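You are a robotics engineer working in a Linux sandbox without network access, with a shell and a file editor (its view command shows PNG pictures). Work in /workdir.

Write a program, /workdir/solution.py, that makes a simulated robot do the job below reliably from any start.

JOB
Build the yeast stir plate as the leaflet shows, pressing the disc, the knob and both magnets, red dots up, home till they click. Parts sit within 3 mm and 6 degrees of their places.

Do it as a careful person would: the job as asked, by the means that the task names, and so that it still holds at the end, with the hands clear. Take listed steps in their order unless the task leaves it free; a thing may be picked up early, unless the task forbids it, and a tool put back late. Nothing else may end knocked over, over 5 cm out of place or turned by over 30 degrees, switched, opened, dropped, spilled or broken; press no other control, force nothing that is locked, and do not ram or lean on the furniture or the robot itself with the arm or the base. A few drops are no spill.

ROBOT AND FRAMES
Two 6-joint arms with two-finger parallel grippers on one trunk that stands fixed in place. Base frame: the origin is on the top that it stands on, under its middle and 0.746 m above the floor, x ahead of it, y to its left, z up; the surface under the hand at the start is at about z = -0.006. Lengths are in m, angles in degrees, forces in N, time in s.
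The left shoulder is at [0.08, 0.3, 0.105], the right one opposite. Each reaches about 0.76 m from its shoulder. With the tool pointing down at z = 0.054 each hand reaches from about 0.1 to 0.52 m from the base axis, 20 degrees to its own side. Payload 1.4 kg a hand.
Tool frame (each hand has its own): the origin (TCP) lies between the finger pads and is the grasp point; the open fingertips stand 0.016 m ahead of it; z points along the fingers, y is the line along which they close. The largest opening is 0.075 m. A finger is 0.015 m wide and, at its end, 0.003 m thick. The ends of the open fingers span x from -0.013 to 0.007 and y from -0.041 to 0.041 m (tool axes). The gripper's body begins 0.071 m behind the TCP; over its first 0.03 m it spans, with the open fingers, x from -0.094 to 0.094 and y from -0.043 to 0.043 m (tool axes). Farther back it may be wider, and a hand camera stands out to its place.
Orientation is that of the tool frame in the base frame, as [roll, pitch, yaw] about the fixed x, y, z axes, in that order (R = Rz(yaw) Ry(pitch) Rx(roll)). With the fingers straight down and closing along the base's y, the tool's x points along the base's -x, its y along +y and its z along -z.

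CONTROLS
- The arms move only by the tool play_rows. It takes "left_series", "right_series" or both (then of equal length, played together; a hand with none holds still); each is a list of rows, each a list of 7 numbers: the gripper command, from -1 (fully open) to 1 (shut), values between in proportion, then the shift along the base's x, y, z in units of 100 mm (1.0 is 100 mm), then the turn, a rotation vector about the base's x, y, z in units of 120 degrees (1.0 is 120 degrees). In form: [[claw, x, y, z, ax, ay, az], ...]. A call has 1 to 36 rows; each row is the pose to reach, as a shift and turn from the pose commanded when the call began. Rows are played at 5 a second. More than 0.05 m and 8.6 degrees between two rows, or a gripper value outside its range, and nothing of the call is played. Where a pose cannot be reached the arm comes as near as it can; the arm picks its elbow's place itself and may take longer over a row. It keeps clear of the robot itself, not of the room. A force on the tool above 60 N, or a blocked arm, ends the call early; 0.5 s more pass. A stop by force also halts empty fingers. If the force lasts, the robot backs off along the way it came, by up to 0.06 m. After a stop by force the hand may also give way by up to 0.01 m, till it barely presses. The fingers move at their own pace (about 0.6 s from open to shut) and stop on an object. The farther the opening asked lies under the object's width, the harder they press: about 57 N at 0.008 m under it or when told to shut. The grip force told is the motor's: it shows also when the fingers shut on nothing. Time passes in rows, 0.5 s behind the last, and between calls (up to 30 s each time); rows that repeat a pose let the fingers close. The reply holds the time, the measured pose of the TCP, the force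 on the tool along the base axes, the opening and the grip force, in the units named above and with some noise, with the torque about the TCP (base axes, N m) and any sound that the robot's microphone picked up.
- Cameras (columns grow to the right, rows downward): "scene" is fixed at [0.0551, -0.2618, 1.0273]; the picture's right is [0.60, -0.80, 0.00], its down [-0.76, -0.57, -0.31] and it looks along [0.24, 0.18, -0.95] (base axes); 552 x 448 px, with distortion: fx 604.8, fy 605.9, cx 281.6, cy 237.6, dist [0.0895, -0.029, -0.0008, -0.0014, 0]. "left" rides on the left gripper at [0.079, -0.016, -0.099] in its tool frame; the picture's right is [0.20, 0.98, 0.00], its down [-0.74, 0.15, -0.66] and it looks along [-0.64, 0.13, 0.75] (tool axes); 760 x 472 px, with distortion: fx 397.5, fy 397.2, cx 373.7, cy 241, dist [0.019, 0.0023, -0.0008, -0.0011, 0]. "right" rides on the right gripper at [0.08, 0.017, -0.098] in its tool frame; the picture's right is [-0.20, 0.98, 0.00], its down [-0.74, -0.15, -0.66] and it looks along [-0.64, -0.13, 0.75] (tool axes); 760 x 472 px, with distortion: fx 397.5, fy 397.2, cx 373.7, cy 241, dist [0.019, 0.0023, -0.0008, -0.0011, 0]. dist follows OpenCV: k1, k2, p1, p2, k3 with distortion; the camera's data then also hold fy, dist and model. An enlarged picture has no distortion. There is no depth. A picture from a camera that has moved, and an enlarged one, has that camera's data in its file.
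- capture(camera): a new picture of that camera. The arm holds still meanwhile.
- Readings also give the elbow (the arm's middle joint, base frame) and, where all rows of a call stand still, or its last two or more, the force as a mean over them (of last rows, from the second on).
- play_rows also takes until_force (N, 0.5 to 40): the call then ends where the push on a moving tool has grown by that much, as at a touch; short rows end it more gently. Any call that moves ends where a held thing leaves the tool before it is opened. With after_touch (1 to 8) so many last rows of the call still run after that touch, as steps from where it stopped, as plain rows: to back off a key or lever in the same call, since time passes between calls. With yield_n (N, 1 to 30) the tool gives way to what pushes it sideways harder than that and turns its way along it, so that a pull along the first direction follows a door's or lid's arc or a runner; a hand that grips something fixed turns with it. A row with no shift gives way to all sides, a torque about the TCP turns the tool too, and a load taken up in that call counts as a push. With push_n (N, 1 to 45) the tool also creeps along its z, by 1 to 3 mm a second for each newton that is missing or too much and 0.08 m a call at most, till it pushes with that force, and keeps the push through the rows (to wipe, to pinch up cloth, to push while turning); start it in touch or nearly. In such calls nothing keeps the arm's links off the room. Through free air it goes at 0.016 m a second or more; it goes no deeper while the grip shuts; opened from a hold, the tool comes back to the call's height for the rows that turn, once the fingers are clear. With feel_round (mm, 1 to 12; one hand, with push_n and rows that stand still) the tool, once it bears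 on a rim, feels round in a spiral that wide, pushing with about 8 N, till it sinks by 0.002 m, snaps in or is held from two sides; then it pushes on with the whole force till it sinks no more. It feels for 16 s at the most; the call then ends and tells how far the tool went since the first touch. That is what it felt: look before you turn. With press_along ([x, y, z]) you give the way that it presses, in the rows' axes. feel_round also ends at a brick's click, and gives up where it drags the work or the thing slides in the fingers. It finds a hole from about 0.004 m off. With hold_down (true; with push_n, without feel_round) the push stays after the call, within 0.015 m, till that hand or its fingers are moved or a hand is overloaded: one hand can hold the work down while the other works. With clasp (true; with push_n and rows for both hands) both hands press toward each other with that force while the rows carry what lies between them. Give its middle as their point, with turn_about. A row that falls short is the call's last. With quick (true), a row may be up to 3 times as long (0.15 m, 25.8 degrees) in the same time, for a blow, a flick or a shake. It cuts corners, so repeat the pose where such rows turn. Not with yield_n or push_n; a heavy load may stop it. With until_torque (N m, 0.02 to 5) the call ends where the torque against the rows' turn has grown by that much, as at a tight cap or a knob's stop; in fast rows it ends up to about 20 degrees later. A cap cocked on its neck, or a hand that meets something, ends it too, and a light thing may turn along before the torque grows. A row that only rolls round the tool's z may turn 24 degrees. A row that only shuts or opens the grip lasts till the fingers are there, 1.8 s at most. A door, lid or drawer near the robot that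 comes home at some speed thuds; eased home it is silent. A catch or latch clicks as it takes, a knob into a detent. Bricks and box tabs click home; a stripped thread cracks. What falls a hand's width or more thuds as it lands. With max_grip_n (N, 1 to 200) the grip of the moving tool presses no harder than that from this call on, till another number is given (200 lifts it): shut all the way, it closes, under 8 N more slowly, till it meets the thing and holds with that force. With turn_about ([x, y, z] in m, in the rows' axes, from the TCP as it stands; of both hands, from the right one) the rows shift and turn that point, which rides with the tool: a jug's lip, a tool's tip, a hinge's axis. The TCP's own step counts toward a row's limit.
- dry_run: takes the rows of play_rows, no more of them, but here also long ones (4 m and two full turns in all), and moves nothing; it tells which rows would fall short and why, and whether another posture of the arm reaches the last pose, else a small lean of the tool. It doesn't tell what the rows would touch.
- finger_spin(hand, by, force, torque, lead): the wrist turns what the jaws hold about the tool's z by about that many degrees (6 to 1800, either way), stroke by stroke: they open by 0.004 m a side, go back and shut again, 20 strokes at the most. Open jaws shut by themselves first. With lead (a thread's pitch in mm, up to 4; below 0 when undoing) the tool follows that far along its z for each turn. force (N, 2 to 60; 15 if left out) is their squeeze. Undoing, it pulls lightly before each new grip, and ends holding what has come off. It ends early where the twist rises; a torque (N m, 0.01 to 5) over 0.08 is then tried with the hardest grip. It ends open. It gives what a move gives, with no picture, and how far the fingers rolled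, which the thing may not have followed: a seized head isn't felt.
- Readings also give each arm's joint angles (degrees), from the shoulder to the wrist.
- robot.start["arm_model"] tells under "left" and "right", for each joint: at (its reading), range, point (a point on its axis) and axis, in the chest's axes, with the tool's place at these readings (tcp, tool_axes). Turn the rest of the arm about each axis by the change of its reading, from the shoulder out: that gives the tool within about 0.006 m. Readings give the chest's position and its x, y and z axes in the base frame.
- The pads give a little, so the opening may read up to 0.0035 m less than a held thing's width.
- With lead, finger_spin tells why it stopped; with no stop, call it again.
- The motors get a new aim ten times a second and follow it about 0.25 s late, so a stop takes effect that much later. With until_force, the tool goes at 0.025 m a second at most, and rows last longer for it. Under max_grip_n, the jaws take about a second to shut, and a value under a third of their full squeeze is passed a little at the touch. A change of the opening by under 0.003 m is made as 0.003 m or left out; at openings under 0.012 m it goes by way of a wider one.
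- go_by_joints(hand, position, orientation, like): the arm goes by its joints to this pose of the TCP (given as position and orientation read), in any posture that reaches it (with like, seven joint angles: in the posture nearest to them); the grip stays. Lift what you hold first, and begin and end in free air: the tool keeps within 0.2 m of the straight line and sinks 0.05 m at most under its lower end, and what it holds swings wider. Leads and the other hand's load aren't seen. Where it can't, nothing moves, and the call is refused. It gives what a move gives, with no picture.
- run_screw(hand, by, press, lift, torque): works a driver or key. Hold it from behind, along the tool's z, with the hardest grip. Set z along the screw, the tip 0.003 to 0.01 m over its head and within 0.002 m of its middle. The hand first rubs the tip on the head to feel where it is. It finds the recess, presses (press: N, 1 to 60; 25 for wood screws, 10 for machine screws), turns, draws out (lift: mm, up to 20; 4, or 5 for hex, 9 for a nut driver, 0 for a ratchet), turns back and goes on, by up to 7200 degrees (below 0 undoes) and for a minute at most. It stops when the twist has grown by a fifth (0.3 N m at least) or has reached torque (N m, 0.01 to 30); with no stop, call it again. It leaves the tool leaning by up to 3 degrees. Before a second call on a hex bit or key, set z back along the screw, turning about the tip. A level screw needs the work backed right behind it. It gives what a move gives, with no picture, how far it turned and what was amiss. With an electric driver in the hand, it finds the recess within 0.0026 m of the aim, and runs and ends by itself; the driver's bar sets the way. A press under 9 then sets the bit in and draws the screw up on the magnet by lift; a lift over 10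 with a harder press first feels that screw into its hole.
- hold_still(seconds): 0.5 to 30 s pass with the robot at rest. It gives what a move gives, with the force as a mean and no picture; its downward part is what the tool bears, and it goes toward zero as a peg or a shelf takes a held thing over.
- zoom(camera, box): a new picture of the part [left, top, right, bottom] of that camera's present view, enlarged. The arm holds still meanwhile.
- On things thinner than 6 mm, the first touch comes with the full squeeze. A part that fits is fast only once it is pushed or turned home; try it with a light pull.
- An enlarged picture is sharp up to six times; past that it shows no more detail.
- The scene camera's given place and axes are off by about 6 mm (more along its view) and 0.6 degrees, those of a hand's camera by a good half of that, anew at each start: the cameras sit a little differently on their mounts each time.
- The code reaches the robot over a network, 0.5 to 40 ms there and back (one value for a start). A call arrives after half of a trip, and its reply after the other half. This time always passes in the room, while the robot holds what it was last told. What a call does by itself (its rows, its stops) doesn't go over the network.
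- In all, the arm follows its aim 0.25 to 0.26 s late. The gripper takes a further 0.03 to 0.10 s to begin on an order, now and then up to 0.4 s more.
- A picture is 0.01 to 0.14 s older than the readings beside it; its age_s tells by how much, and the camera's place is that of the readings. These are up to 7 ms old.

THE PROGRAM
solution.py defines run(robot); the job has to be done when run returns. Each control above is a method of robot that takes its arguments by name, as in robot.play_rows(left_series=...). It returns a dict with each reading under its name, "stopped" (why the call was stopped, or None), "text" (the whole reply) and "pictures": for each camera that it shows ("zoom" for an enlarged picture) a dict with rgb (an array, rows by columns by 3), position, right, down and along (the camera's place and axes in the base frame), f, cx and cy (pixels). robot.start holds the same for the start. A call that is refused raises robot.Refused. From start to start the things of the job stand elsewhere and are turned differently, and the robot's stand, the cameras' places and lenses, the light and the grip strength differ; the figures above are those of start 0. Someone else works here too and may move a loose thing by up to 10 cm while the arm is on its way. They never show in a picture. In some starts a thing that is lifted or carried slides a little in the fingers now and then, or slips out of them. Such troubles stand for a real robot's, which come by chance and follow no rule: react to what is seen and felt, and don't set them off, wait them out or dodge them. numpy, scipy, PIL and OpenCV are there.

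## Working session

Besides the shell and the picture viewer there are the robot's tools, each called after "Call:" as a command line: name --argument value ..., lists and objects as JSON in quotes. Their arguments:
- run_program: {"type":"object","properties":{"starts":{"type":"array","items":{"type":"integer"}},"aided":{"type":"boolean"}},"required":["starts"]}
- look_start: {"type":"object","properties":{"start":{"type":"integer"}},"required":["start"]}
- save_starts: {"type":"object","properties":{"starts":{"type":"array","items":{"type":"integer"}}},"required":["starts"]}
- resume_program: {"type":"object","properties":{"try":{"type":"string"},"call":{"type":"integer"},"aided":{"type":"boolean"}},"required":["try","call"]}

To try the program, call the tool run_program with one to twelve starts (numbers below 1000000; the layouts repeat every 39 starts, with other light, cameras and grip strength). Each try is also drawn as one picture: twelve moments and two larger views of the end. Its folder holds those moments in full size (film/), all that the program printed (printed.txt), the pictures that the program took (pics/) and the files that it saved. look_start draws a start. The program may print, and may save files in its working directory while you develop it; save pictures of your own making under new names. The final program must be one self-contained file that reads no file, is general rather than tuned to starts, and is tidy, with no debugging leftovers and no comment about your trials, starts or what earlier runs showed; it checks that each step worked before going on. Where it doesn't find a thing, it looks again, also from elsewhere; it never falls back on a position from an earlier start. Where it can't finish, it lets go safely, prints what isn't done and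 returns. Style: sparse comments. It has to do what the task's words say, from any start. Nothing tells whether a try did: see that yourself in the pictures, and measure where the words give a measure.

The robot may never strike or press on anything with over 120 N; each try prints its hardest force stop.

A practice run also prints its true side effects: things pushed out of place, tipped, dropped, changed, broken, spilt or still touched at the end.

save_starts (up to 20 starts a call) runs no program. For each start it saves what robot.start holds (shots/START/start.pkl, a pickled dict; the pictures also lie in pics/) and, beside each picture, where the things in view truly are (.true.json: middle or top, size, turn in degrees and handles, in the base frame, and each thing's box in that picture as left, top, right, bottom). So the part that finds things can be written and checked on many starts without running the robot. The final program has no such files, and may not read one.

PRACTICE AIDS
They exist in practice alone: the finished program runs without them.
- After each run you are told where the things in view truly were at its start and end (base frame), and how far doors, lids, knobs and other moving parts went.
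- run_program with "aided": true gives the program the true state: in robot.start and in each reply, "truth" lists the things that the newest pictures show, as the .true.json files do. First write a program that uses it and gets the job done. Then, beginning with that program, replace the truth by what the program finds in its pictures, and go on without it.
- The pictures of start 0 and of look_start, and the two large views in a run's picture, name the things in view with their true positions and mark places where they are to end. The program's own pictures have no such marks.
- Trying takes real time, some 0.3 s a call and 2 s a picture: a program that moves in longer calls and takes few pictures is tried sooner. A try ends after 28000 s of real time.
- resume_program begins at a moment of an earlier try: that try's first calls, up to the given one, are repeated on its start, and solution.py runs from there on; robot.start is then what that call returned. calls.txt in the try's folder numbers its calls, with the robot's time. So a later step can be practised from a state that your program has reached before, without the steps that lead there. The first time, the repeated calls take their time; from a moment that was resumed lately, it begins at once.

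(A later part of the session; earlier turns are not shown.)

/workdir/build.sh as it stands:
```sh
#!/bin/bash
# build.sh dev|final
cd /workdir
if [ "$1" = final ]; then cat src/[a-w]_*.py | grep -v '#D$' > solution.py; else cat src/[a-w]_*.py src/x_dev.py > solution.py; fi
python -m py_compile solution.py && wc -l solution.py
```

Call:
run_program --starts '[279,178]' --aided true

```text
start 279: the program ran to its end; ended at 275 s after 255 calls; force stops 0; side effects: none; picture: runs/056_start279/film.png
truly, at the start (base frame, m): stir plate case middle [0.452, -0.162, 0.014], turned 152.0 degrees; speed board middle [0.374, 0.064, 0.014], turned -43.0 degrees; fan middle [0.173, 0.022, 0.002], turned -131.0 degrees; stir plate top middle [0.59, 0.017, 0.0], turned 98.0 degrees; magnet disc middle [0.287, -0.029, -0.004], turned 35.0 degrees; magnet middle [0.243, 0.12, -0.004], turned 143.0 degrees; magnet middle [0.314, -0.094, -0.004], turned 87.0 degrees; speed knob middle [0.784, -0.123, 0.0], turned -27.0 degrees; leaflet middle [0.51, 0.273, 0.118], turned -22.0 degrees; slotted block middle [0.374, 0.064, -0.002], turned -43.0 degrees
truly, at the end (base frame, m): stir plate case middle [0.452, -0.162, 0.014], turned 152.0 degrees; speed board middle [0.26, -0.157, 0.008], turned -40.0 degrees; fan middle [0.173, 0.022, 0.002], turned -131.0 degrees; stir plate top middle [0.59, 0.017, 0.0], turned 98.0 degrees; magnet disc middle [0.287, -0.029, -0.004], turned 35.0 degrees; magnet middle [0.243, 0.12, -0.004], turned 143.0 degrees; magnet middle [0.314, -0.094, -0.004], turned 87.0 degrees; speed knob middle [0.784, -0.123, 0.0], turned -27.0 degrees; leaflet middle [0.51, 0.273, 0.118], turned -22.0 degrees; slotted block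 middle [0.375, 0.064, -0.002], turned -43.0 degrees
Not done: board, fan, disc, magnet, magnet, top, knob still to be put in (sabotage).

start 178: the program ran to its end; ended at 208 s after 250 calls; force stops 0; side effects: none; picture: runs/056_start178/film.png
truly, at the start (base frame, m): stir plate case middle [0.321, -0.171, 0.021], turned -52.0 degrees; speed board middle [0.194, -0.013, 0.02], turned -52.0 degrees; fan middle [0.29, 0.176, 0.006], turned -154.0 degrees; stir plate top middle [0.425, -0.405, 0.005], turned -178.0 degrees; magnet disc middle [0.298, 0.024, 0.0], turned 106.0 degrees; magnet middle [0.16, -0.183, 0.0], turned -85.0 degrees; magnet middle [0.191, -0.098, 0.0], turned 15.0 degrees; leaflet middle [0.567, -0.008, 0.122], turned -37.0 degrees; slotted block middle [0.194, -0.013, 0.002], turned -52.0 degrees
truly, at the end (base frame, m): stir plate case middle [0.321, -0.171, 0.021], turned -52.0 degrees; speed board middle [0.192, 0.116, 0.013], turned -51.0 degrees; fan middle [0.29, 0.176, 0.006], turned -154.0 degrees; stir plate top middle [0.425, -0.405, 0.005], turned -178.0 degrees; magnet disc middle [0.298, 0.024, 0.0], turned 106.0 degrees; magnet middle [0.16, -0.183, 0.0], turned -85.0 degrees; magnet middle [0.191, -0.098, 0.0], turned 15.0 degrees; slotted block middle [0.195, -0.013, 0.002], turned -52.0 degrees
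Not done: board, fan, disc, magnet, magnet, top, knob still to be put in (sabotage).
```

```bash
cd /workdir && ./build.sh final && python tmp/lint.py; grep -n '.\{121,\}' solution.py; grep -n "dbg\|DBG\|traceback" solution.py; cp solution.py tmp/final_057.py
```

```text
2756 solution.py
unused top ['run']
unused methods []
unused attrs set()
```

Call:
run_program --starts '[27,28,29,30,31,32,33,34,35,36,37,38]'

```text
start 27: the program ran to its end; ended at 552 s after 584 calls; force stops 0; side effects: none; picture: runs/057_start27/film.png
truly, at the start (base frame, m): stir plate case middle [0.292, -0.292, 0.021], turned -35.0 degrees; speed board middle [0.317, -0.054, 0.02], turned -19.0 degrees; fan middle [0.13, -0.157, 0.008], turned 8.0 degrees; stir plate top middle [0.53, -0.281, 0.007], turned 47.0 degrees; magnet disc middle [0.134, 0.009, 0.003], turned 177.0 degrees; magnet middle [0.042, -0.098, 0.003], turned 4.0 degrees; magnet middle [0.142, -0.065, 0.003], turned 73.0 degrees; speed knob middle [0.775, -0.006, 0.006], turned -52.0 degrees; leaflet middle [0.448, 0.149, 0.14], turned 3.0 degrees; slotted block middle [0.317, -0.054, 0.005], turned -19.0 degrees
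truly, at the end (base frame, m): stir plate case middle [0.292, -0.292, 0.021], turned -36.0 degrees; stir plate top middle [0.306, -0.273, 0.049], turned -36.0 degrees; speed knob middle [0.775, -0.006, 0.006], turned -52.0 degrees; leaflet middle [0.448, 0.149, 0.14], turned 3.0 degrees; slotted block middle [0.317, -0.055, 0.005], turned -19.0 degrees; dried wort tub middle [-0.138, 0.429, 0.076], turned -17.0 degrees
Not done: knob still to be put in (no grip reaches the knob).

start 28: the program ran to its end; ended at 631 s after 567 calls; force stops 0; side effects: none; picture: runs/057_start28/film.png
truly, at the start (base frame, m): stir plate case middle [0.283, -0.111, 0.02], turned -87.0 degrees; speed board middle [0.369, 0.078, 0.018], turned -109.0 degrees; fan middle [0.178, 0.026, 0.005], turned -96.0 degrees; stir plate top middle [0.235, -0.3, 0.003], turned 50.0 degrees; magnet disc middle [0.486, 0.201, -0.001], turned 28.0 degrees; magnet middle [0.209, 0.259, -0.001], turned -116.0 degrees; magnet middle [0.11, -0.113, -0.001], turned -103.0 degrees; speed knob middle [0.323, -0.428, 0.003], turned -23.0 degrees; leaflet middle [0.583, -0.14, 0.13], turned -77.0 degrees; slotted block middle [0.369, 0.078, 0.001], turned -109.0 degrees; dried wort tub middle [0.667, 0.58, 0.065], turned -91.0 degrees
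truly, at the end (base frame, m): stir plate case middle [0.283, -0.111, 0.02], turned -87.0 degrees; speed board middle [0.361, -0.106, 0.018], turned -87.0 degrees; stir plate top middle [0.309, -0.109, 0.051], turned 93.0 degrees; magnet disc middle [0.31, -0.11, 0.03], turned -87.0 degrees; speed knob middle [0.211, -0.115, 0.036], turned -107.0 degrees; slotted block middle [0.369, 0.078, 0.001], turned -109.0 degrees
The stir plate is built.

start 29: the program ran to its end; ended at 578 s after 576 calls; force stops 0; side effects: none; picture: runs/057_start29/film.png
truly, at the start (base frame, m): stir plate case middle [0.177, -0.109, 0.017], turned 76.0 degrees; speed board middle [0.344, 0.044, 0.016], turned -76.0 degrees; fan middle [0.216, 0.087, 0.003], turned 168.0 degrees; stir plate top middle [0.351, -0.411, 0.002], turned -49.0 degrees; magnet disc middle [0.315, 0.198, -0.002], turned -84.0 degrees; magnet middle [0.233, 0.009, -0.003], turned -50.0 degrees; magnet middle [0.394, 0.258, -0.003], turned -153.0 degrees; speed knob middle [0.394, -0.211, 0.001], turned -133.0 degrees; slotted block middle [0.344, 0.044, 0.0], turned -76.0 degrees; leaflet middle [0.551, -0.029, 0.118], turned -80.0 degrees
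truly, at the end (base frame, m): stir plate case middle [0.177, -0.111, 0.017], turned 76.0 degrees; speed board middle [0.107, -0.093, 0.016], turned -104.0 degrees; fan middle [0.152, -0.105, 0.013], turned 166.0 degrees; stir plate top middle [0.153, -0.104, 0.046], turned -14.0 degrees; magnet disc middle [0.152, -0.105, 0.026], turned -103.0 degrees; magnet middle [0.149, -0.119, 0.034], turned -166.0 degrees; magnet middle [0.155, -0.091, 0.034], turned 78.0 degrees; speed knob middle [0.242, -0.127, 0.032], turned -64.0 degrees; slotted block middle [0.344, 0.044, 0.0], turned -76.0 degrees
The stir plate is built.

start 30: the program ran to its end; ended at 537 s after 495 calls; force stops 0; side effects: none; picture: runs/057_start30/film.png
truly, at the start (base frame, m): stir plate case middle [0.234, -0.146, 0.022], turned 173.0 degrees; speed board middle [0.33, 0.019, 0.021], turned -62.0 degrees; fan middle [0.4, 0.141, 0.008], turned -14.0 degrees; stir plate top middle [0.392, -0.43, 0.006], turned -4.0 degrees; magnet disc middle [0.231, 0.096, 0.002], turned 0.0 degrees; magnet middle [0.357, -0.249, 0.002], turned -96.0 degrees; magnet middle [0.255, 0.033, 0.002], turned 41.0 degrees; speed knob middle [0.206, -0.433, 0.006], turned -54.0 degrees; leaflet middle [0.599, -0.242, 0.137], turned -95.0 degrees; slotted block middle [0.33, 0.019, 0.004], turned -62.0 degrees
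truly, at the end (base frame, m): stir plate case middle [0.234, -0.146, 0.022], turned 173.0 degrees; speed board middle [0.224, -0.218, 0.021], turned -7.0 degrees; fan middle [0.23, -0.172, 0.018], turned -97.0 degrees; stir plate top middle [0.231, -0.171, 0.051], turned 83.0 degrees; magnet disc middle [0.23, -0.172, 0.031], turned 172.0 degrees; magnet middle [0.245, -0.174, 0.039], turned 171.0 degrees; magnet middle [0.216, -0.17, 0.039], turned 173.0 degrees; speed knob middle [0.243, -0.079, 0.037], turned 107.0 degrees; leaflet middle [0.599, -0.242, 0.137], turned -95.0 degrees; slotted block middle [0.329, 0.018, 0.004], turned -61.0 degrees
The stir plate is built.

start 31: the program ran to its end; ended at 549 s after 504 calls; force stops 0; side effects: none; picture: runs/057_start31/film.png
truly, at the start (base frame, m): stir plate case middle [0.211, -0.121, 0.026], turned -72.0 degrees; speed board middle [0.405, 0.01, 0.025], turned -58.0 degrees; fan middle [0.166, 0.029, 0.012], turned 140.0 degrees; stir plate top middle [0.389, -0.343, 0.011], turned -104.0 degrees; magnet disc middle [0.29, 0.202, 0.006], turned -84.0 degrees; magnet middle [0.288, -0.24, 0.006], turned -75.0 degrees; magnet middle [0.438, 0.134, 0.006], turned -85.0 degrees; speed knob middle [0.414, -0.484, 0.01], turned -106.0 degrees; leaflet middle [0.594, -0.134, 0.13], turned -85.0 degrees; slotted block middle [0.405, 0.01, 0.008], turned -58.0 degrees; dried wort tub middle [0.631, 0.586, 0.071], turned -87.0 degrees
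truly, at the end (base frame, m): stir plate case middle [0.211, -0.121, 0.026], turned -72.0 degrees; fan middle [0.237, -0.113, 0.023], turned 108.0 degrees; stir plate top middle [0.236, -0.113, 0.057], turned 108.0 degrees; magnet disc middle [0.237, -0.113, 0.036], turned -72.0 degrees; magnet middle [0.242, -0.128, 0.044], turned 46.0 degrees; speed knob middle [0.143, -0.143, 0.042], turned 26.0 degrees
The stir plate is built.

start 32: the program ran to its end; ended at 661 s after 605 calls; force stops 0; side effects: none; picture: runs/057_start32/film.png
truly, at the start (base frame, m): stir plate case middle [0.311, -0.144, 0.022], turned -119.0 degrees; speed board middle [0.266, 0.066, 0.021], turned -107.0 degrees; fan middle [0.408, 0.2, 0.01], turned 56.0 degrees; stir plate top middle [0.249, -0.317, 0.008], turned 79.0 degrees; magnet disc middle [0.406, 0.015, 0.004], turned 66.0 degrees; magnet middle [0.327, 0.149, 0.004], turned 102.0 degrees; magnet middle [0.094, -0.086, 0.004], turned -146.0 degrees; speed knob middle [0.165, -0.421, 0.008], turned -3.0 degrees; leaflet middle [0.573, -0.224, 0.123], turned -104.0 degrees; slotted block middle [0.266, 0.066, 0.006], turned -107.0 degrees; dried wort tub middle [0.822, 0.413, 0.068], turned -107.0 degrees
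truly, at the end (base frame, m): stir plate case middle [0.311, -0.142, 0.022], turned -118.0 degrees; stir plate top middle [0.332, -0.154, 0.05], turned -118.0 degrees; speed knob middle [0.255, -0.112, 0.037], turned -118.0 degrees; slotted block middle [0.266, 0.066, 0.006], turned -107.0 degrees; leaflet middle [0.573, -0.224, 0.123], turned -104.0 degrees
The stir plate is built.

start 33: the program ran to its end; ended at 690 s after 622 calls; force stops 0; side effects: none; picture: runs/057_start33/film.png
truly, at the start (base frame, m): stir plate case middle [0.171, -0.133, 0.022], turned -44.0 degrees; speed board middle [0.371, -0.014, 0.021], turned -119.0 degrees; fan middle [0.112, 0.052, 0.009], turned -3.0 degrees; stir plate top middle [0.181, -0.426, 0.008], turned 64.0 degrees; magnet disc middle [0.2, 0.233, 0.004], turned -101.0 degrees; magnet middle [0.318, 0.102, 0.004], turned -24.0 degrees; magnet middle [0.354, 0.063, 0.004], turned 157.0 degrees; speed knob middle [0.364, -0.366, 0.007], turned 87.0 degrees; leaflet middle [0.58, -0.14, 0.127], turned -98.0 degrees; slotted block middle [0.371, -0.014, 0.006], turned -119.0 degrees; dried wort tub middle [0.798, 0.426, 0.079], turned -106.0 degrees
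truly, at the end (base frame, m): stir plate case middle [0.29, -0.196, 0.022], turned -44.0 degrees; stir plate top middle [0.307, -0.179, 0.05], turned -44.0 degrees; speed knob middle [0.244, -0.243, 0.037], turned 40.0 degrees
The stir plate is built.

start 34: the program ran to its end; ended at 630 s after 612 calls; force stops 0; side effects: none; picture: runs/057_start34/film.png
truly, at the start (base frame, m): stir plate case middle [0.213, -0.056, 0.02], turned -109.0 degrees; speed board middle [0.354, -0.067, 0.019], turned -113.0 degrees; fan middle [0.333, 0.116, 0.007], turned 36.0 degrees; stir plate top middle [0.208, -0.304, 0.005], turned -22.0 degrees; magnet disc middle [0.387, 0.251, 0.001], turned 130.0 degrees; magnet middle [0.374, 0.03, 0.001], turned -44.0 degrees; magnet middle [0.413, 0.002, 0.001], turned 103.0 degrees; speed knob middle [0.431, -0.279, 0.005], turned 60.0 degrees; slotted block middle [0.354, -0.067, 0.003], turned -113.0 degrees; leaflet middle [0.622, -0.04, 0.118], turned -90.0 degrees
truly, at the end (base frame, m): stir plate case middle [0.212, -0.056, 0.02], turned -109.0 degrees; speed board middle [0.279, -0.081, 0.019], turned -109.0 degrees; fan middle [0.235, -0.065, 0.017], turned -19.0 degrees; stir plate top middle [0.236, -0.065, 0.049], turned 161.0 degrees; magnet middle [0.24, -0.051, 0.037], turned -48.0 degrees; magnet middle [0.23, -0.079, 0.037], turned 69.0 degrees; speed knob middle [0.15, -0.034, 0.035], turned -121.0 degrees; slotted block middle [0.354, -0.067, 0.003], turned -113.0 degrees
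The stir plate is built.

start 35: the program ran to its end; ended at 749 s after 757 calls; force stops 0; side effects: none; picture: runs/057_start35/film.png
truly, at the start (base frame, m): stir plate case middle [0.219, 0.133, 0.024], turned 84.0 degrees; speed board middle [0.307, 0.274, 0.023], turned -94.0 degrees; fan middle [0.385, 0.296, 0.01], turned -7.0 degrees; stir plate top middle [0.186, -0.069, 0.008], turned -143.0 degrees; magnet disc middle [0.312, 0.436, 0.004], turned -144.0 degrees; magnet middle [0.254, 0.263, 0.004], turned -91.0 degrees; magnet middle [0.371, 0.207, 0.004], turned 136.0 degrees; speed knob middle [0.363, 0.1, 0.007], turned 150.0 degrees; slotted block middle [0.307, 0.274, 0.006], turned -94.0 degrees; leaflet middle [0.631, 0.011, 0.126], turned -87.0 degrees
truly, at the end (base frame, m): stir plate case middle [0.22, 0.133, 0.024], turned 84.0 degrees; stir plate top middle [0.193, 0.136, 0.055], turned 83.0 degrees; speed knob middle [0.29, 0.125, 0.04], turned -127.0 degrees; slotted block middle [0.306, 0.274, 0.006], turned -95.0 degrees
The stir plate is built.

start 36: the program ran to its end; ended at 519 s after 465 calls; force stops 0; side effects: none; picture: runs/057_start36/film.png
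truly, at the start (base frame, m): stir plate case middle [0.218, -0.112, 0.021], turned -52.0 degrees; speed board middle [0.377, -0.025, 0.02], turned -106.0 degrees; fan middle [0.283, 0.051, 0.008], turned -176.0 degrees; stir plate top middle [0.269, -0.416, 0.006], turned -150.0 degrees; magnet disc middle [0.134, 0.115, 0.002], turned 51.0 degrees; magnet middle [0.343, 0.077, 0.002], turned -22.0 degrees; magnet middle [0.341, 0.202, 0.002], turned -161.0 degrees; speed knob middle [0.35, -0.286, 0.006], turned -66.0 degrees; slotted block middle [0.377, -0.025, 0.004], turned -106.0 degrees; leaflet middle [0.598, -0.071, 0.131], turned -94.0 degrees; dried wort tub middle [0.633, 0.629, 0.068], turned -88.0 degrees
truly, at the end (base frame, m): stir plate case middle [0.218, -0.112, 0.021], turned -52.0 degrees; speed board middle [0.275, -0.069, 0.02], turned 128.0 degrees; fan middle [0.238, -0.097, 0.018], turned -143.0 degrees; stir plate top middle [0.238, -0.097, 0.049], turned 128.0 degrees; speed knob middle [0.166, -0.152, 0.036], turned -123.0 degrees
The stir plate is built.

start 37: the program ran to its end; ended at 640 s after 584 calls; force stops 0; side effects: none; picture: runs/057_start37/film.png
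truly, at the start (base frame, m): stir plate case middle [0.289, -0.062, 0.019], turned -83.0 degrees; speed board middle [0.427, 0.092, 0.018], turned -61.0 degrees; fan middle [0.114, -0.013, 0.007], turned -43.0 degrees; stir plate top middle [0.353, -0.242, 0.005], turned -84.0 degrees; magnet disc middle [0.216, 0.087, 0.001], turned 11.0 degrees; magnet middle [0.223, 0.24, 0.001], turned 26.0 degrees; magnet middle [0.314, 0.077, 0.001], turned 63.0 degrees; speed knob middle [0.516, -0.327, 0.005], turned 29.0 degrees; slotted block middle [0.427, 0.092, 0.003], turned -61.0 degrees; leaflet middle [0.644, -0.098, 0.135], turned -83.0 degrees; dried wort tub middle [0.575, 0.702, 0.072], turned -81.0 degrees
truly, at the end (base frame, m): stir plate case middle [0.289, -0.062, 0.019], turned -83.0 degrees; speed board middle [0.355, -0.054, 0.018], turned -84.0 degrees; stir plate top middle [0.312, -0.059, 0.046], turned -82.0 degrees; magnet middle [0.311, -0.046, 0.035], turned -143.0 degrees; speed knob middle [0.227, -0.069, 0.033], turned 68.0 degrees; slotted block middle [0.426, 0.092, 0.003], turned -60.0 degrees
The stir plate is built.

start 38: the program ran to its end; ended at 900 s after 694 calls; force stops 0; side effects: none; picture: runs/057_start38/film.png
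truly, at the start (base frame, m): stir plate case middle [0.282, -0.13, 0.017], turned -95.0 degrees; speed board middle [0.288, 0.056, 0.016], turned -69.0 degrees; fan middle [0.328, 0.216, 0.005], turned -44.0 degrees; stir plate top middle [0.302, -0.367, 0.003], turned -79.0 degrees; magnet disc middle [0.111, 0.057, -0.001], turned 91.0 degrees; magnet middle [0.454, -0.202, -0.001], turned 125.0 degrees; magnet middle [0.324, -0.034, -0.001], turned -21.0 degrees; speed knob middle [0.175, -0.244, 0.003], turned -45.0 degrees; leaflet middle [0.602, -0.193, 0.128], turned -100.0 degrees; slotted block middle [0.288, 0.056, 0.001], turned -69.0 degrees; dried wort tub middle [0.766, 0.507, 0.067], turned -99.0 degrees
truly, at the end (base frame, m): stir plate case middle [0.283, -0.13, 0.017], turned -95.0 degrees; speed board middle [0.351, -0.136, 0.016], turned -95.0 degrees; fan middle [0.307, -0.132, 0.014], turned -95.0 degrees; stir plate top middle [0.302, -0.367, 0.003], turned -79.0 degrees; magnet disc middle [0.111, 0.057, -0.001], turned 91.0 degrees; magnet middle [0.454, -0.202, -0.001], turned 125.0 degrees; magnet middle [0.324, -0.034, -0.001], turned -21.0 degrees; speed knob middle [0.175, -0.244, 0.003], turned -45.0 degrees; slotted block middle [0.288, 0.056, 0.001], turned -68.0 degrees; leaflet middle [0.602, -0.193, 0.128], turned -100.0 degrees
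Not done: disc, magnet, magnet, top, knob still to be put in (the disc is not to be found).
```

View /workdir/runs/057_start27/film.png

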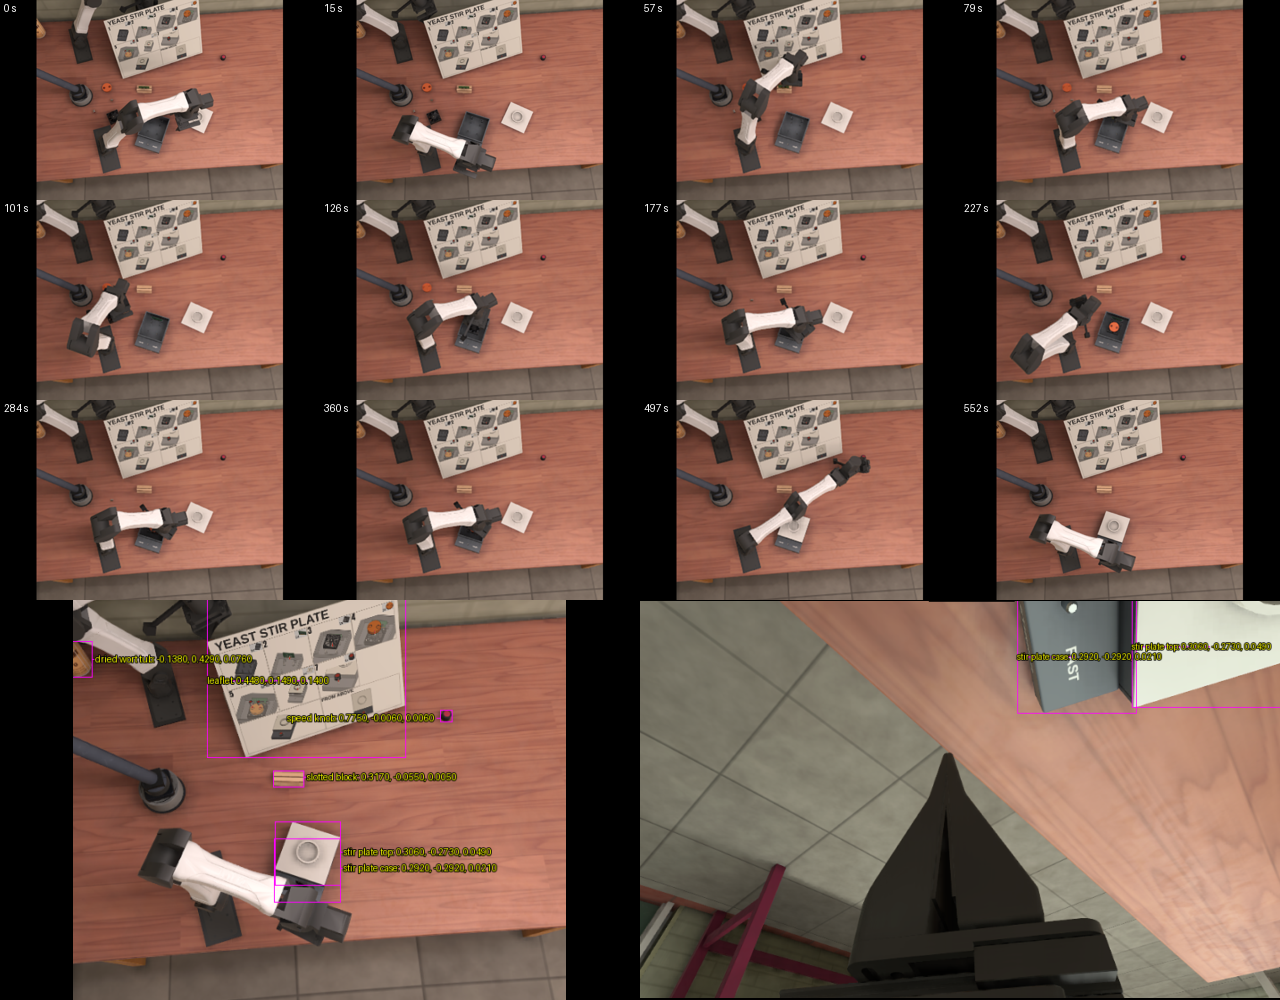

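View /workdir/runs/057_start38/film.png

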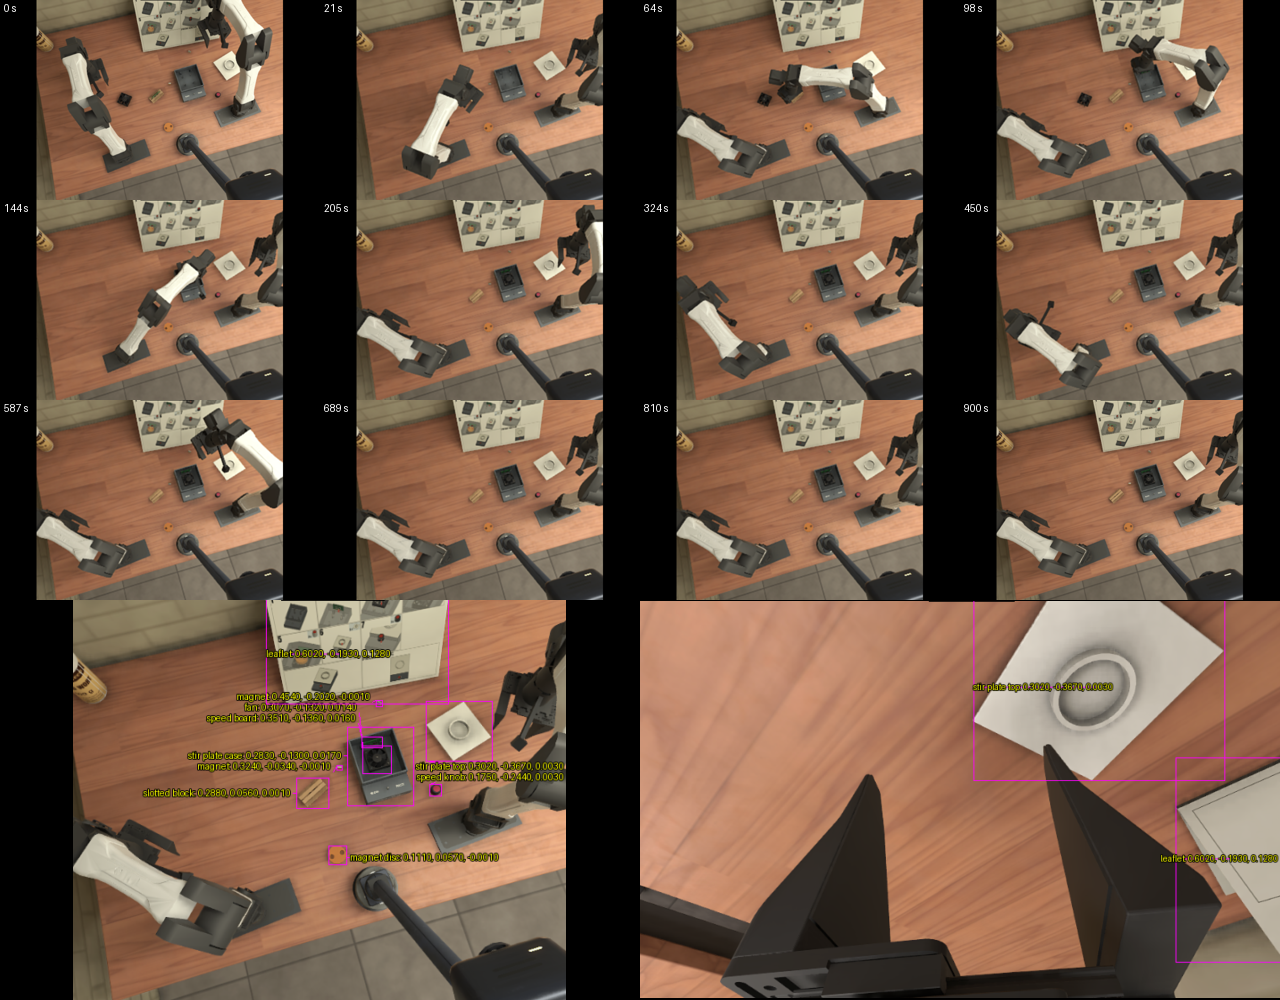

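```bash
cd /workdir && ./build.sh dev && cat src/a_kin.py | sed -n 60,156p
```

```text
2886 solution.py

def apply(T, points):
    return np.asarray(points, float) @ T[:3, :3].T + T[:3, 3]


def shifted(T, shift):
    return pose(T[:3, 3] + shift, T[:3, :3])


def yaw_of(T):
    return np.arctan2(T[1, 0], T[0, 0])


def wrap(angle, period=2 * np.pi):
    return (angle + period / 2) % period - period / 2


def angle_between(a, b):
    return float(np.arccos(np.clip(unit(a) @ unit(b), -1, 1)))


def gap(A, B):
    """Shift and turn, in base axes, that lead from pose A to pose B."""
    return B[:3, 3] - A[:3, 3], rotvec(B[:3, :3] @ A[:3, :3].T)


def blend(A, B, t):
    shift, turn = gap(A, B)
    return pose(A[:3, 3] + t * shift, rot(t * turn) @ A[:3, :3])


def stepped(A, B, step, angle):
    """Poses that lead from A to B in steps no longer than that."""
    shift, turn = gap(A, B)
    count = int(max(norm(shift) / step, norm(turn) / angle)) + 1
    return [blend(A, B, (k + 1) / count) for k in range(count)]


# -------------------------------------------------------------- kinematics

ARM_BASE = {"left": np.array([0.06, 0.3, 0.105]), "right": np.array([0.06, -0.3, 0.105])}
SHOULDER, UPPER_ARM, WRIST_LINK = 0.02, 0.264, 0.074
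FOREARM, FOREARM_BEND = np.hypot(0.245, 0.06), np.arctan2(0.06, 0.245)
WRIST_TO_TCP = np.array([0.044, 0, 0.1663])
TOOL_AT_ZERO = np.array([[0, 0, 1], [0, 1, 0], [-1, 0, 0.]])
JOINT_LOW = np.radians([-148, -88, -74, -88, -88, -118])
JOINT_HIGH = np.radians([148, 118, 85, 88, 88, 118])
JOINT_SPRINGS = np.array([80, 80, 80, 13, 13, 13])  # N m per radian


def read_pose(reply, hand):
    return pose(reply[hand + "_position"],
                Rotation.from_euler("xyz", reply[hand + "_orientation"], degrees=True).as_matrix())


def chain(hand, q):
    """Tool pose, and a point on each joint's axis with that axis."""
    R1 = rot(EZ * q[0])
    out, side = R1[:, 0], R1[:, 1]
    shoulder = ARM_BASE[hand] + SHOULDER * out
    elbow = shoulder + UPPER_ARM * (np.sin(q[1]) * out + np.cos(q[1]) * EZ)
    slope = q[1] + q[2] - FOREARM_BEND
    knuckle = elbow + FOREARM * (np.cos(slope) * out - np.sin(slope) * EZ)
    R4 = R1 @ rot(EY * (q[1] + q[2] + q[3]))
    wrist = knuckle + WRIST_LINK * R4[:, 0]
    R = R4 @ rot(-EZ * q[4]) @ rot(EX * q[5]) @ TOOL_AT_ZERO
    points = np.array([ARM_BASE[hand], shoulder, elbow, knuckle, wrist, wrist])
    axes = np.array([EZ, side, side, side, -R4[:, 2], R[:, 2]])
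    return pose(wrist + R @ WRIST_TO_TCP, R), points, axes


def solve_joints(hand, T, stretch=False, spare=0.0):
    """Elbow-up joint angles for a tool pose. Out of reach: None, or those that stretch toward it but for the spare."""
    R = T[:3, :3]
    w = T[:3, 3] - R @ WRIST_TO_TCP - ARM_BASE[hand]
    q0 = np.arctan2(w[1], w[0])
    M = rot(-EZ * q0) @ R @ TOOL_AT_ZERO.T
    pitch = np.arctan2(-M[2, 0], M[0, 0])
    r = np.hypot(w[0], w[1]) - SHOULDER - WRIST_LINK * np.cos(pitch)
    z = w[2] + WRIST_LINK * np.sin(pitch)
    d = min(np.hypot(r, z), UPPER_ARM + FOREARM - 1e-6 * stretch - spare)
    if not 0.05 < d < UPPER_ARM + FOREARM:
        return None
    q1 = np.arctan2(r, z) - np.arccos((UPPER_ARM ** 2 + d * d - FOREARM ** 2) / (2 * UPPER_ARM * d))
    inner = np.arccos((UPPER_ARM ** 2 + FOREARM ** 2 - d * d) / (2 * UPPER_ARM * FOREARM))
    q2 = np.pi / 2 - inner + FOREARM_BEND
    return np.array([q0, q1, q2, wrap(pitch - q1 - q2), -np.arcsin(np.clip(M[1, 0], -1, 1)),
                     np.arctan2(-M[1, 2], M[1, 1])])


def joint_margin(q):
    return -1.0 if q is None else float(np.minimum(q - JOINT_LOW, JOINT_HIGH - q).min())


def pointing_down(yaw, tilt=0.0):
    """Tool axes with the fingers down; a tilt above 0 swings them away from the camera's side."""
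    return rot(EZ * yaw) @ np.diag([-1.0, 1, -1]) @ rot(-EY * tilt)
```

Call:
run_program --starts '[27,38,66,77]' --aided true

```text
start 27: the program ran to its end; ended at 554 s after 568 calls; force stops 0; side effects: none; picture: runs/058_start27/film.png
truly, at the start (base frame, m): stir plate case middle [0.292, -0.292, 0.021], turned -35.0 degrees; speed board middle [0.317, -0.054, 0.02], turned -19.0 degrees; fan middle [0.13, -0.157, 0.008], turned 8.0 degrees; stir plate top middle [0.53, -0.281, 0.007], turned 47.0 degrees; magnet disc middle [0.134, 0.009, 0.003], turned 177.0 degrees; magnet middle [0.042, -0.098, 0.003], turned 4.0 degrees; magnet middle [0.142, -0.065, 0.003], turned 73.0 degrees; speed knob middle [0.775, -0.006, 0.006], turned -52.0 degrees; leaflet middle [0.448, 0.149, 0.14], turned 3.0 degrees; slotted block middle [0.317, -0.054, 0.005], turned -19.0 degrees
truly, at the end (base frame, m): stir plate case middle [0.292, -0.292, 0.021], turned -36.0 degrees; stir plate top middle [0.306, -0.272, 0.049], turned -36.0 degrees; speed knob middle [0.777, -0.004, 0.006], turned -52.0 degrees; leaflet middle [0.448, 0.149, 0.14], turned 3.0 degrees; slotted block middle [0.317, -0.055, 0.005], turned -19.0 degrees; dried wort tub middle [-0.138, 0.429, 0.076], turned -17.0 degrees
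Not done: knob still to be put in (no grip reaches the knob).

start 38: the program ran to its end; ended at 909 s after 694 calls; force stops 0; side effects: none; picture: runs/058_start38/film.png
truly, at the start (base frame, m): stir plate case middle [0.282, -0.13, 0.017], turned -95.0 degrees; speed board middle [0.288, 0.056, 0.016], turned -69.0 degrees; fan middle [0.328, 0.216, 0.005], turned -44.0 degrees; stir plate top middle [0.302, -0.367, 0.003], turned -79.0 degrees; magnet disc middle [0.111, 0.057, -0.001], turned 91.0 degrees; magnet middle [0.454, -0.202, -0.001], turned 125.0 degrees; magnet middle [0.324, -0.034, -0.001], turned -21.0 degrees; speed knob middle [0.175, -0.244, 0.003], turned -45.0 degrees; leaflet middle [0.602, -0.193, 0.128], turned -100.0 degrees; slotted block middle [0.288, 0.056, 0.001], turned -69.0 degrees; dried wort tub middle [0.766, 0.507, 0.067], turned -99.0 degrees
truly, at the end (base frame, m): stir plate case middle [0.283, -0.129, 0.017], turned -95.0 degrees; speed board middle [0.351, -0.136, 0.016], turned -95.0 degrees; fan middle [0.307, -0.131, 0.014], turned -95.0 degrees; stir plate top middle [0.302, -0.367, 0.003], turned -79.0 degrees; magnet disc middle [0.111, 0.057, -0.001], turned 91.0 degrees; magnet middle [0.454, -0.202, -0.001], turned 125.0 degrees; magnet middle [0.324, -0.034, -0.001], turned -21.0 degrees; speed knob middle [0.175, -0.244, 0.003], turned -45.0 degrees; slotted block middle [0.288, 0.056, 0.001], turned -69.0 degrees; leaflet middle [0.602, -0.193, 0.128], turned -100.0 degrees
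Not done: disc, magnet, magnet, top, knob still to be put in (the disc is not to be found).

start 66: the program ran to its end; ended at 1085 s after 1030 calls; force stops 0; side effects: none; picture: runs/058_start66/film.png
truly, at the start (base frame, m): stir plate case middle [0.292, -0.292, 0.021], turned -35.0 degrees; speed board middle [0.317, -0.054, 0.02], turned -19.0 degrees; fan middle [0.13, -0.157, 0.008], turned 8.0 degrees; stir plate top middle [0.53, -0.281, 0.007], turned 47.0 degrees; magnet disc middle [0.134, 0.009, 0.003], turned 177.0 degrees; magnet middle [0.042, -0.098, 0.003], turned 4.0 degrees; magnet middle [0.142, -0.065, 0.003], turned 73.0 degrees; speed knob middle [0.775, -0.006, 0.006], turned -52.0 degrees; leaflet middle [0.448, 0.149, 0.14], turned 3.0 degrees; slotted block middle [0.317, -0.054, 0.005], turned -19.0 degrees
truly, at the end (base frame, m): stir plate case middle [0.281, -0.359, 0.021], turned -41.0 degrees; stir plate top middle [0.296, -0.34, 0.049], turned -41.0 degrees; speed knob middle [0.775, -0.006, 0.006], turned -52.0 degrees; leaflet middle [0.448, 0.149, 0.14], turned 3.0 degrees; slotted block middle [0.317, -0.055, 0.005], turned -18.0 degrees
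Not done: knob still to be put in (no grip reaches the knob).

start 77: the program ran to its end; ended at 626 s after 586 calls; force stops 0; side effects: none; picture: runs/058_start77/film.png
truly, at the start (base frame, m): stir plate case middle [0.282, -0.13, 0.017], turned -95.0 degrees; speed board middle [0.288, 0.056, 0.016], turned -69.0 degrees; fan middle [0.328, 0.216, 0.005], turned -44.0 degrees; stir plate top middle [0.302, -0.367, 0.003], turned -79.0 degrees; magnet disc middle [0.111, 0.057, -0.001], turned 91.0 degrees; magnet middle [0.454, -0.202, -0.001], turned 125.0 degrees; magnet middle [0.324, -0.034, -0.001], turned -21.0 degrees; speed knob middle [0.175, -0.244, 0.003], turned -45.0 degrees; leaflet middle [0.602, -0.193, 0.128], turned -100.0 degrees; slotted block middle [0.288, 0.056, 0.001], turned -69.0 degrees; dried wort tub middle [0.766, 0.507, 0.067], turned -99.0 degrees
truly, at the end (base frame, m): stir plate case middle [0.282, -0.13, 0.017], turned -95.0 degrees; speed board middle [0.351, -0.135, 0.016], turned -94.0 degrees; fan middle [0.307, -0.132, 0.014], turned -94.0 degrees; stir plate top middle [0.306, -0.131, 0.045], turned -5.0 degrees; magnet middle [0.308, -0.118, 0.033], turned 13.0 degrees; magnet middle [0.306, -0.146, 0.033], turned 15.0 degrees; speed knob middle [0.219, -0.124, 0.032], turned 126.0 degrees; slotted block middle [0.288, 0.056, 0.001], turned -69.0 degrees; leaflet middle [0.602, -0.193, 0.128], turned -100.0 degrees
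The stir plate is built.
```

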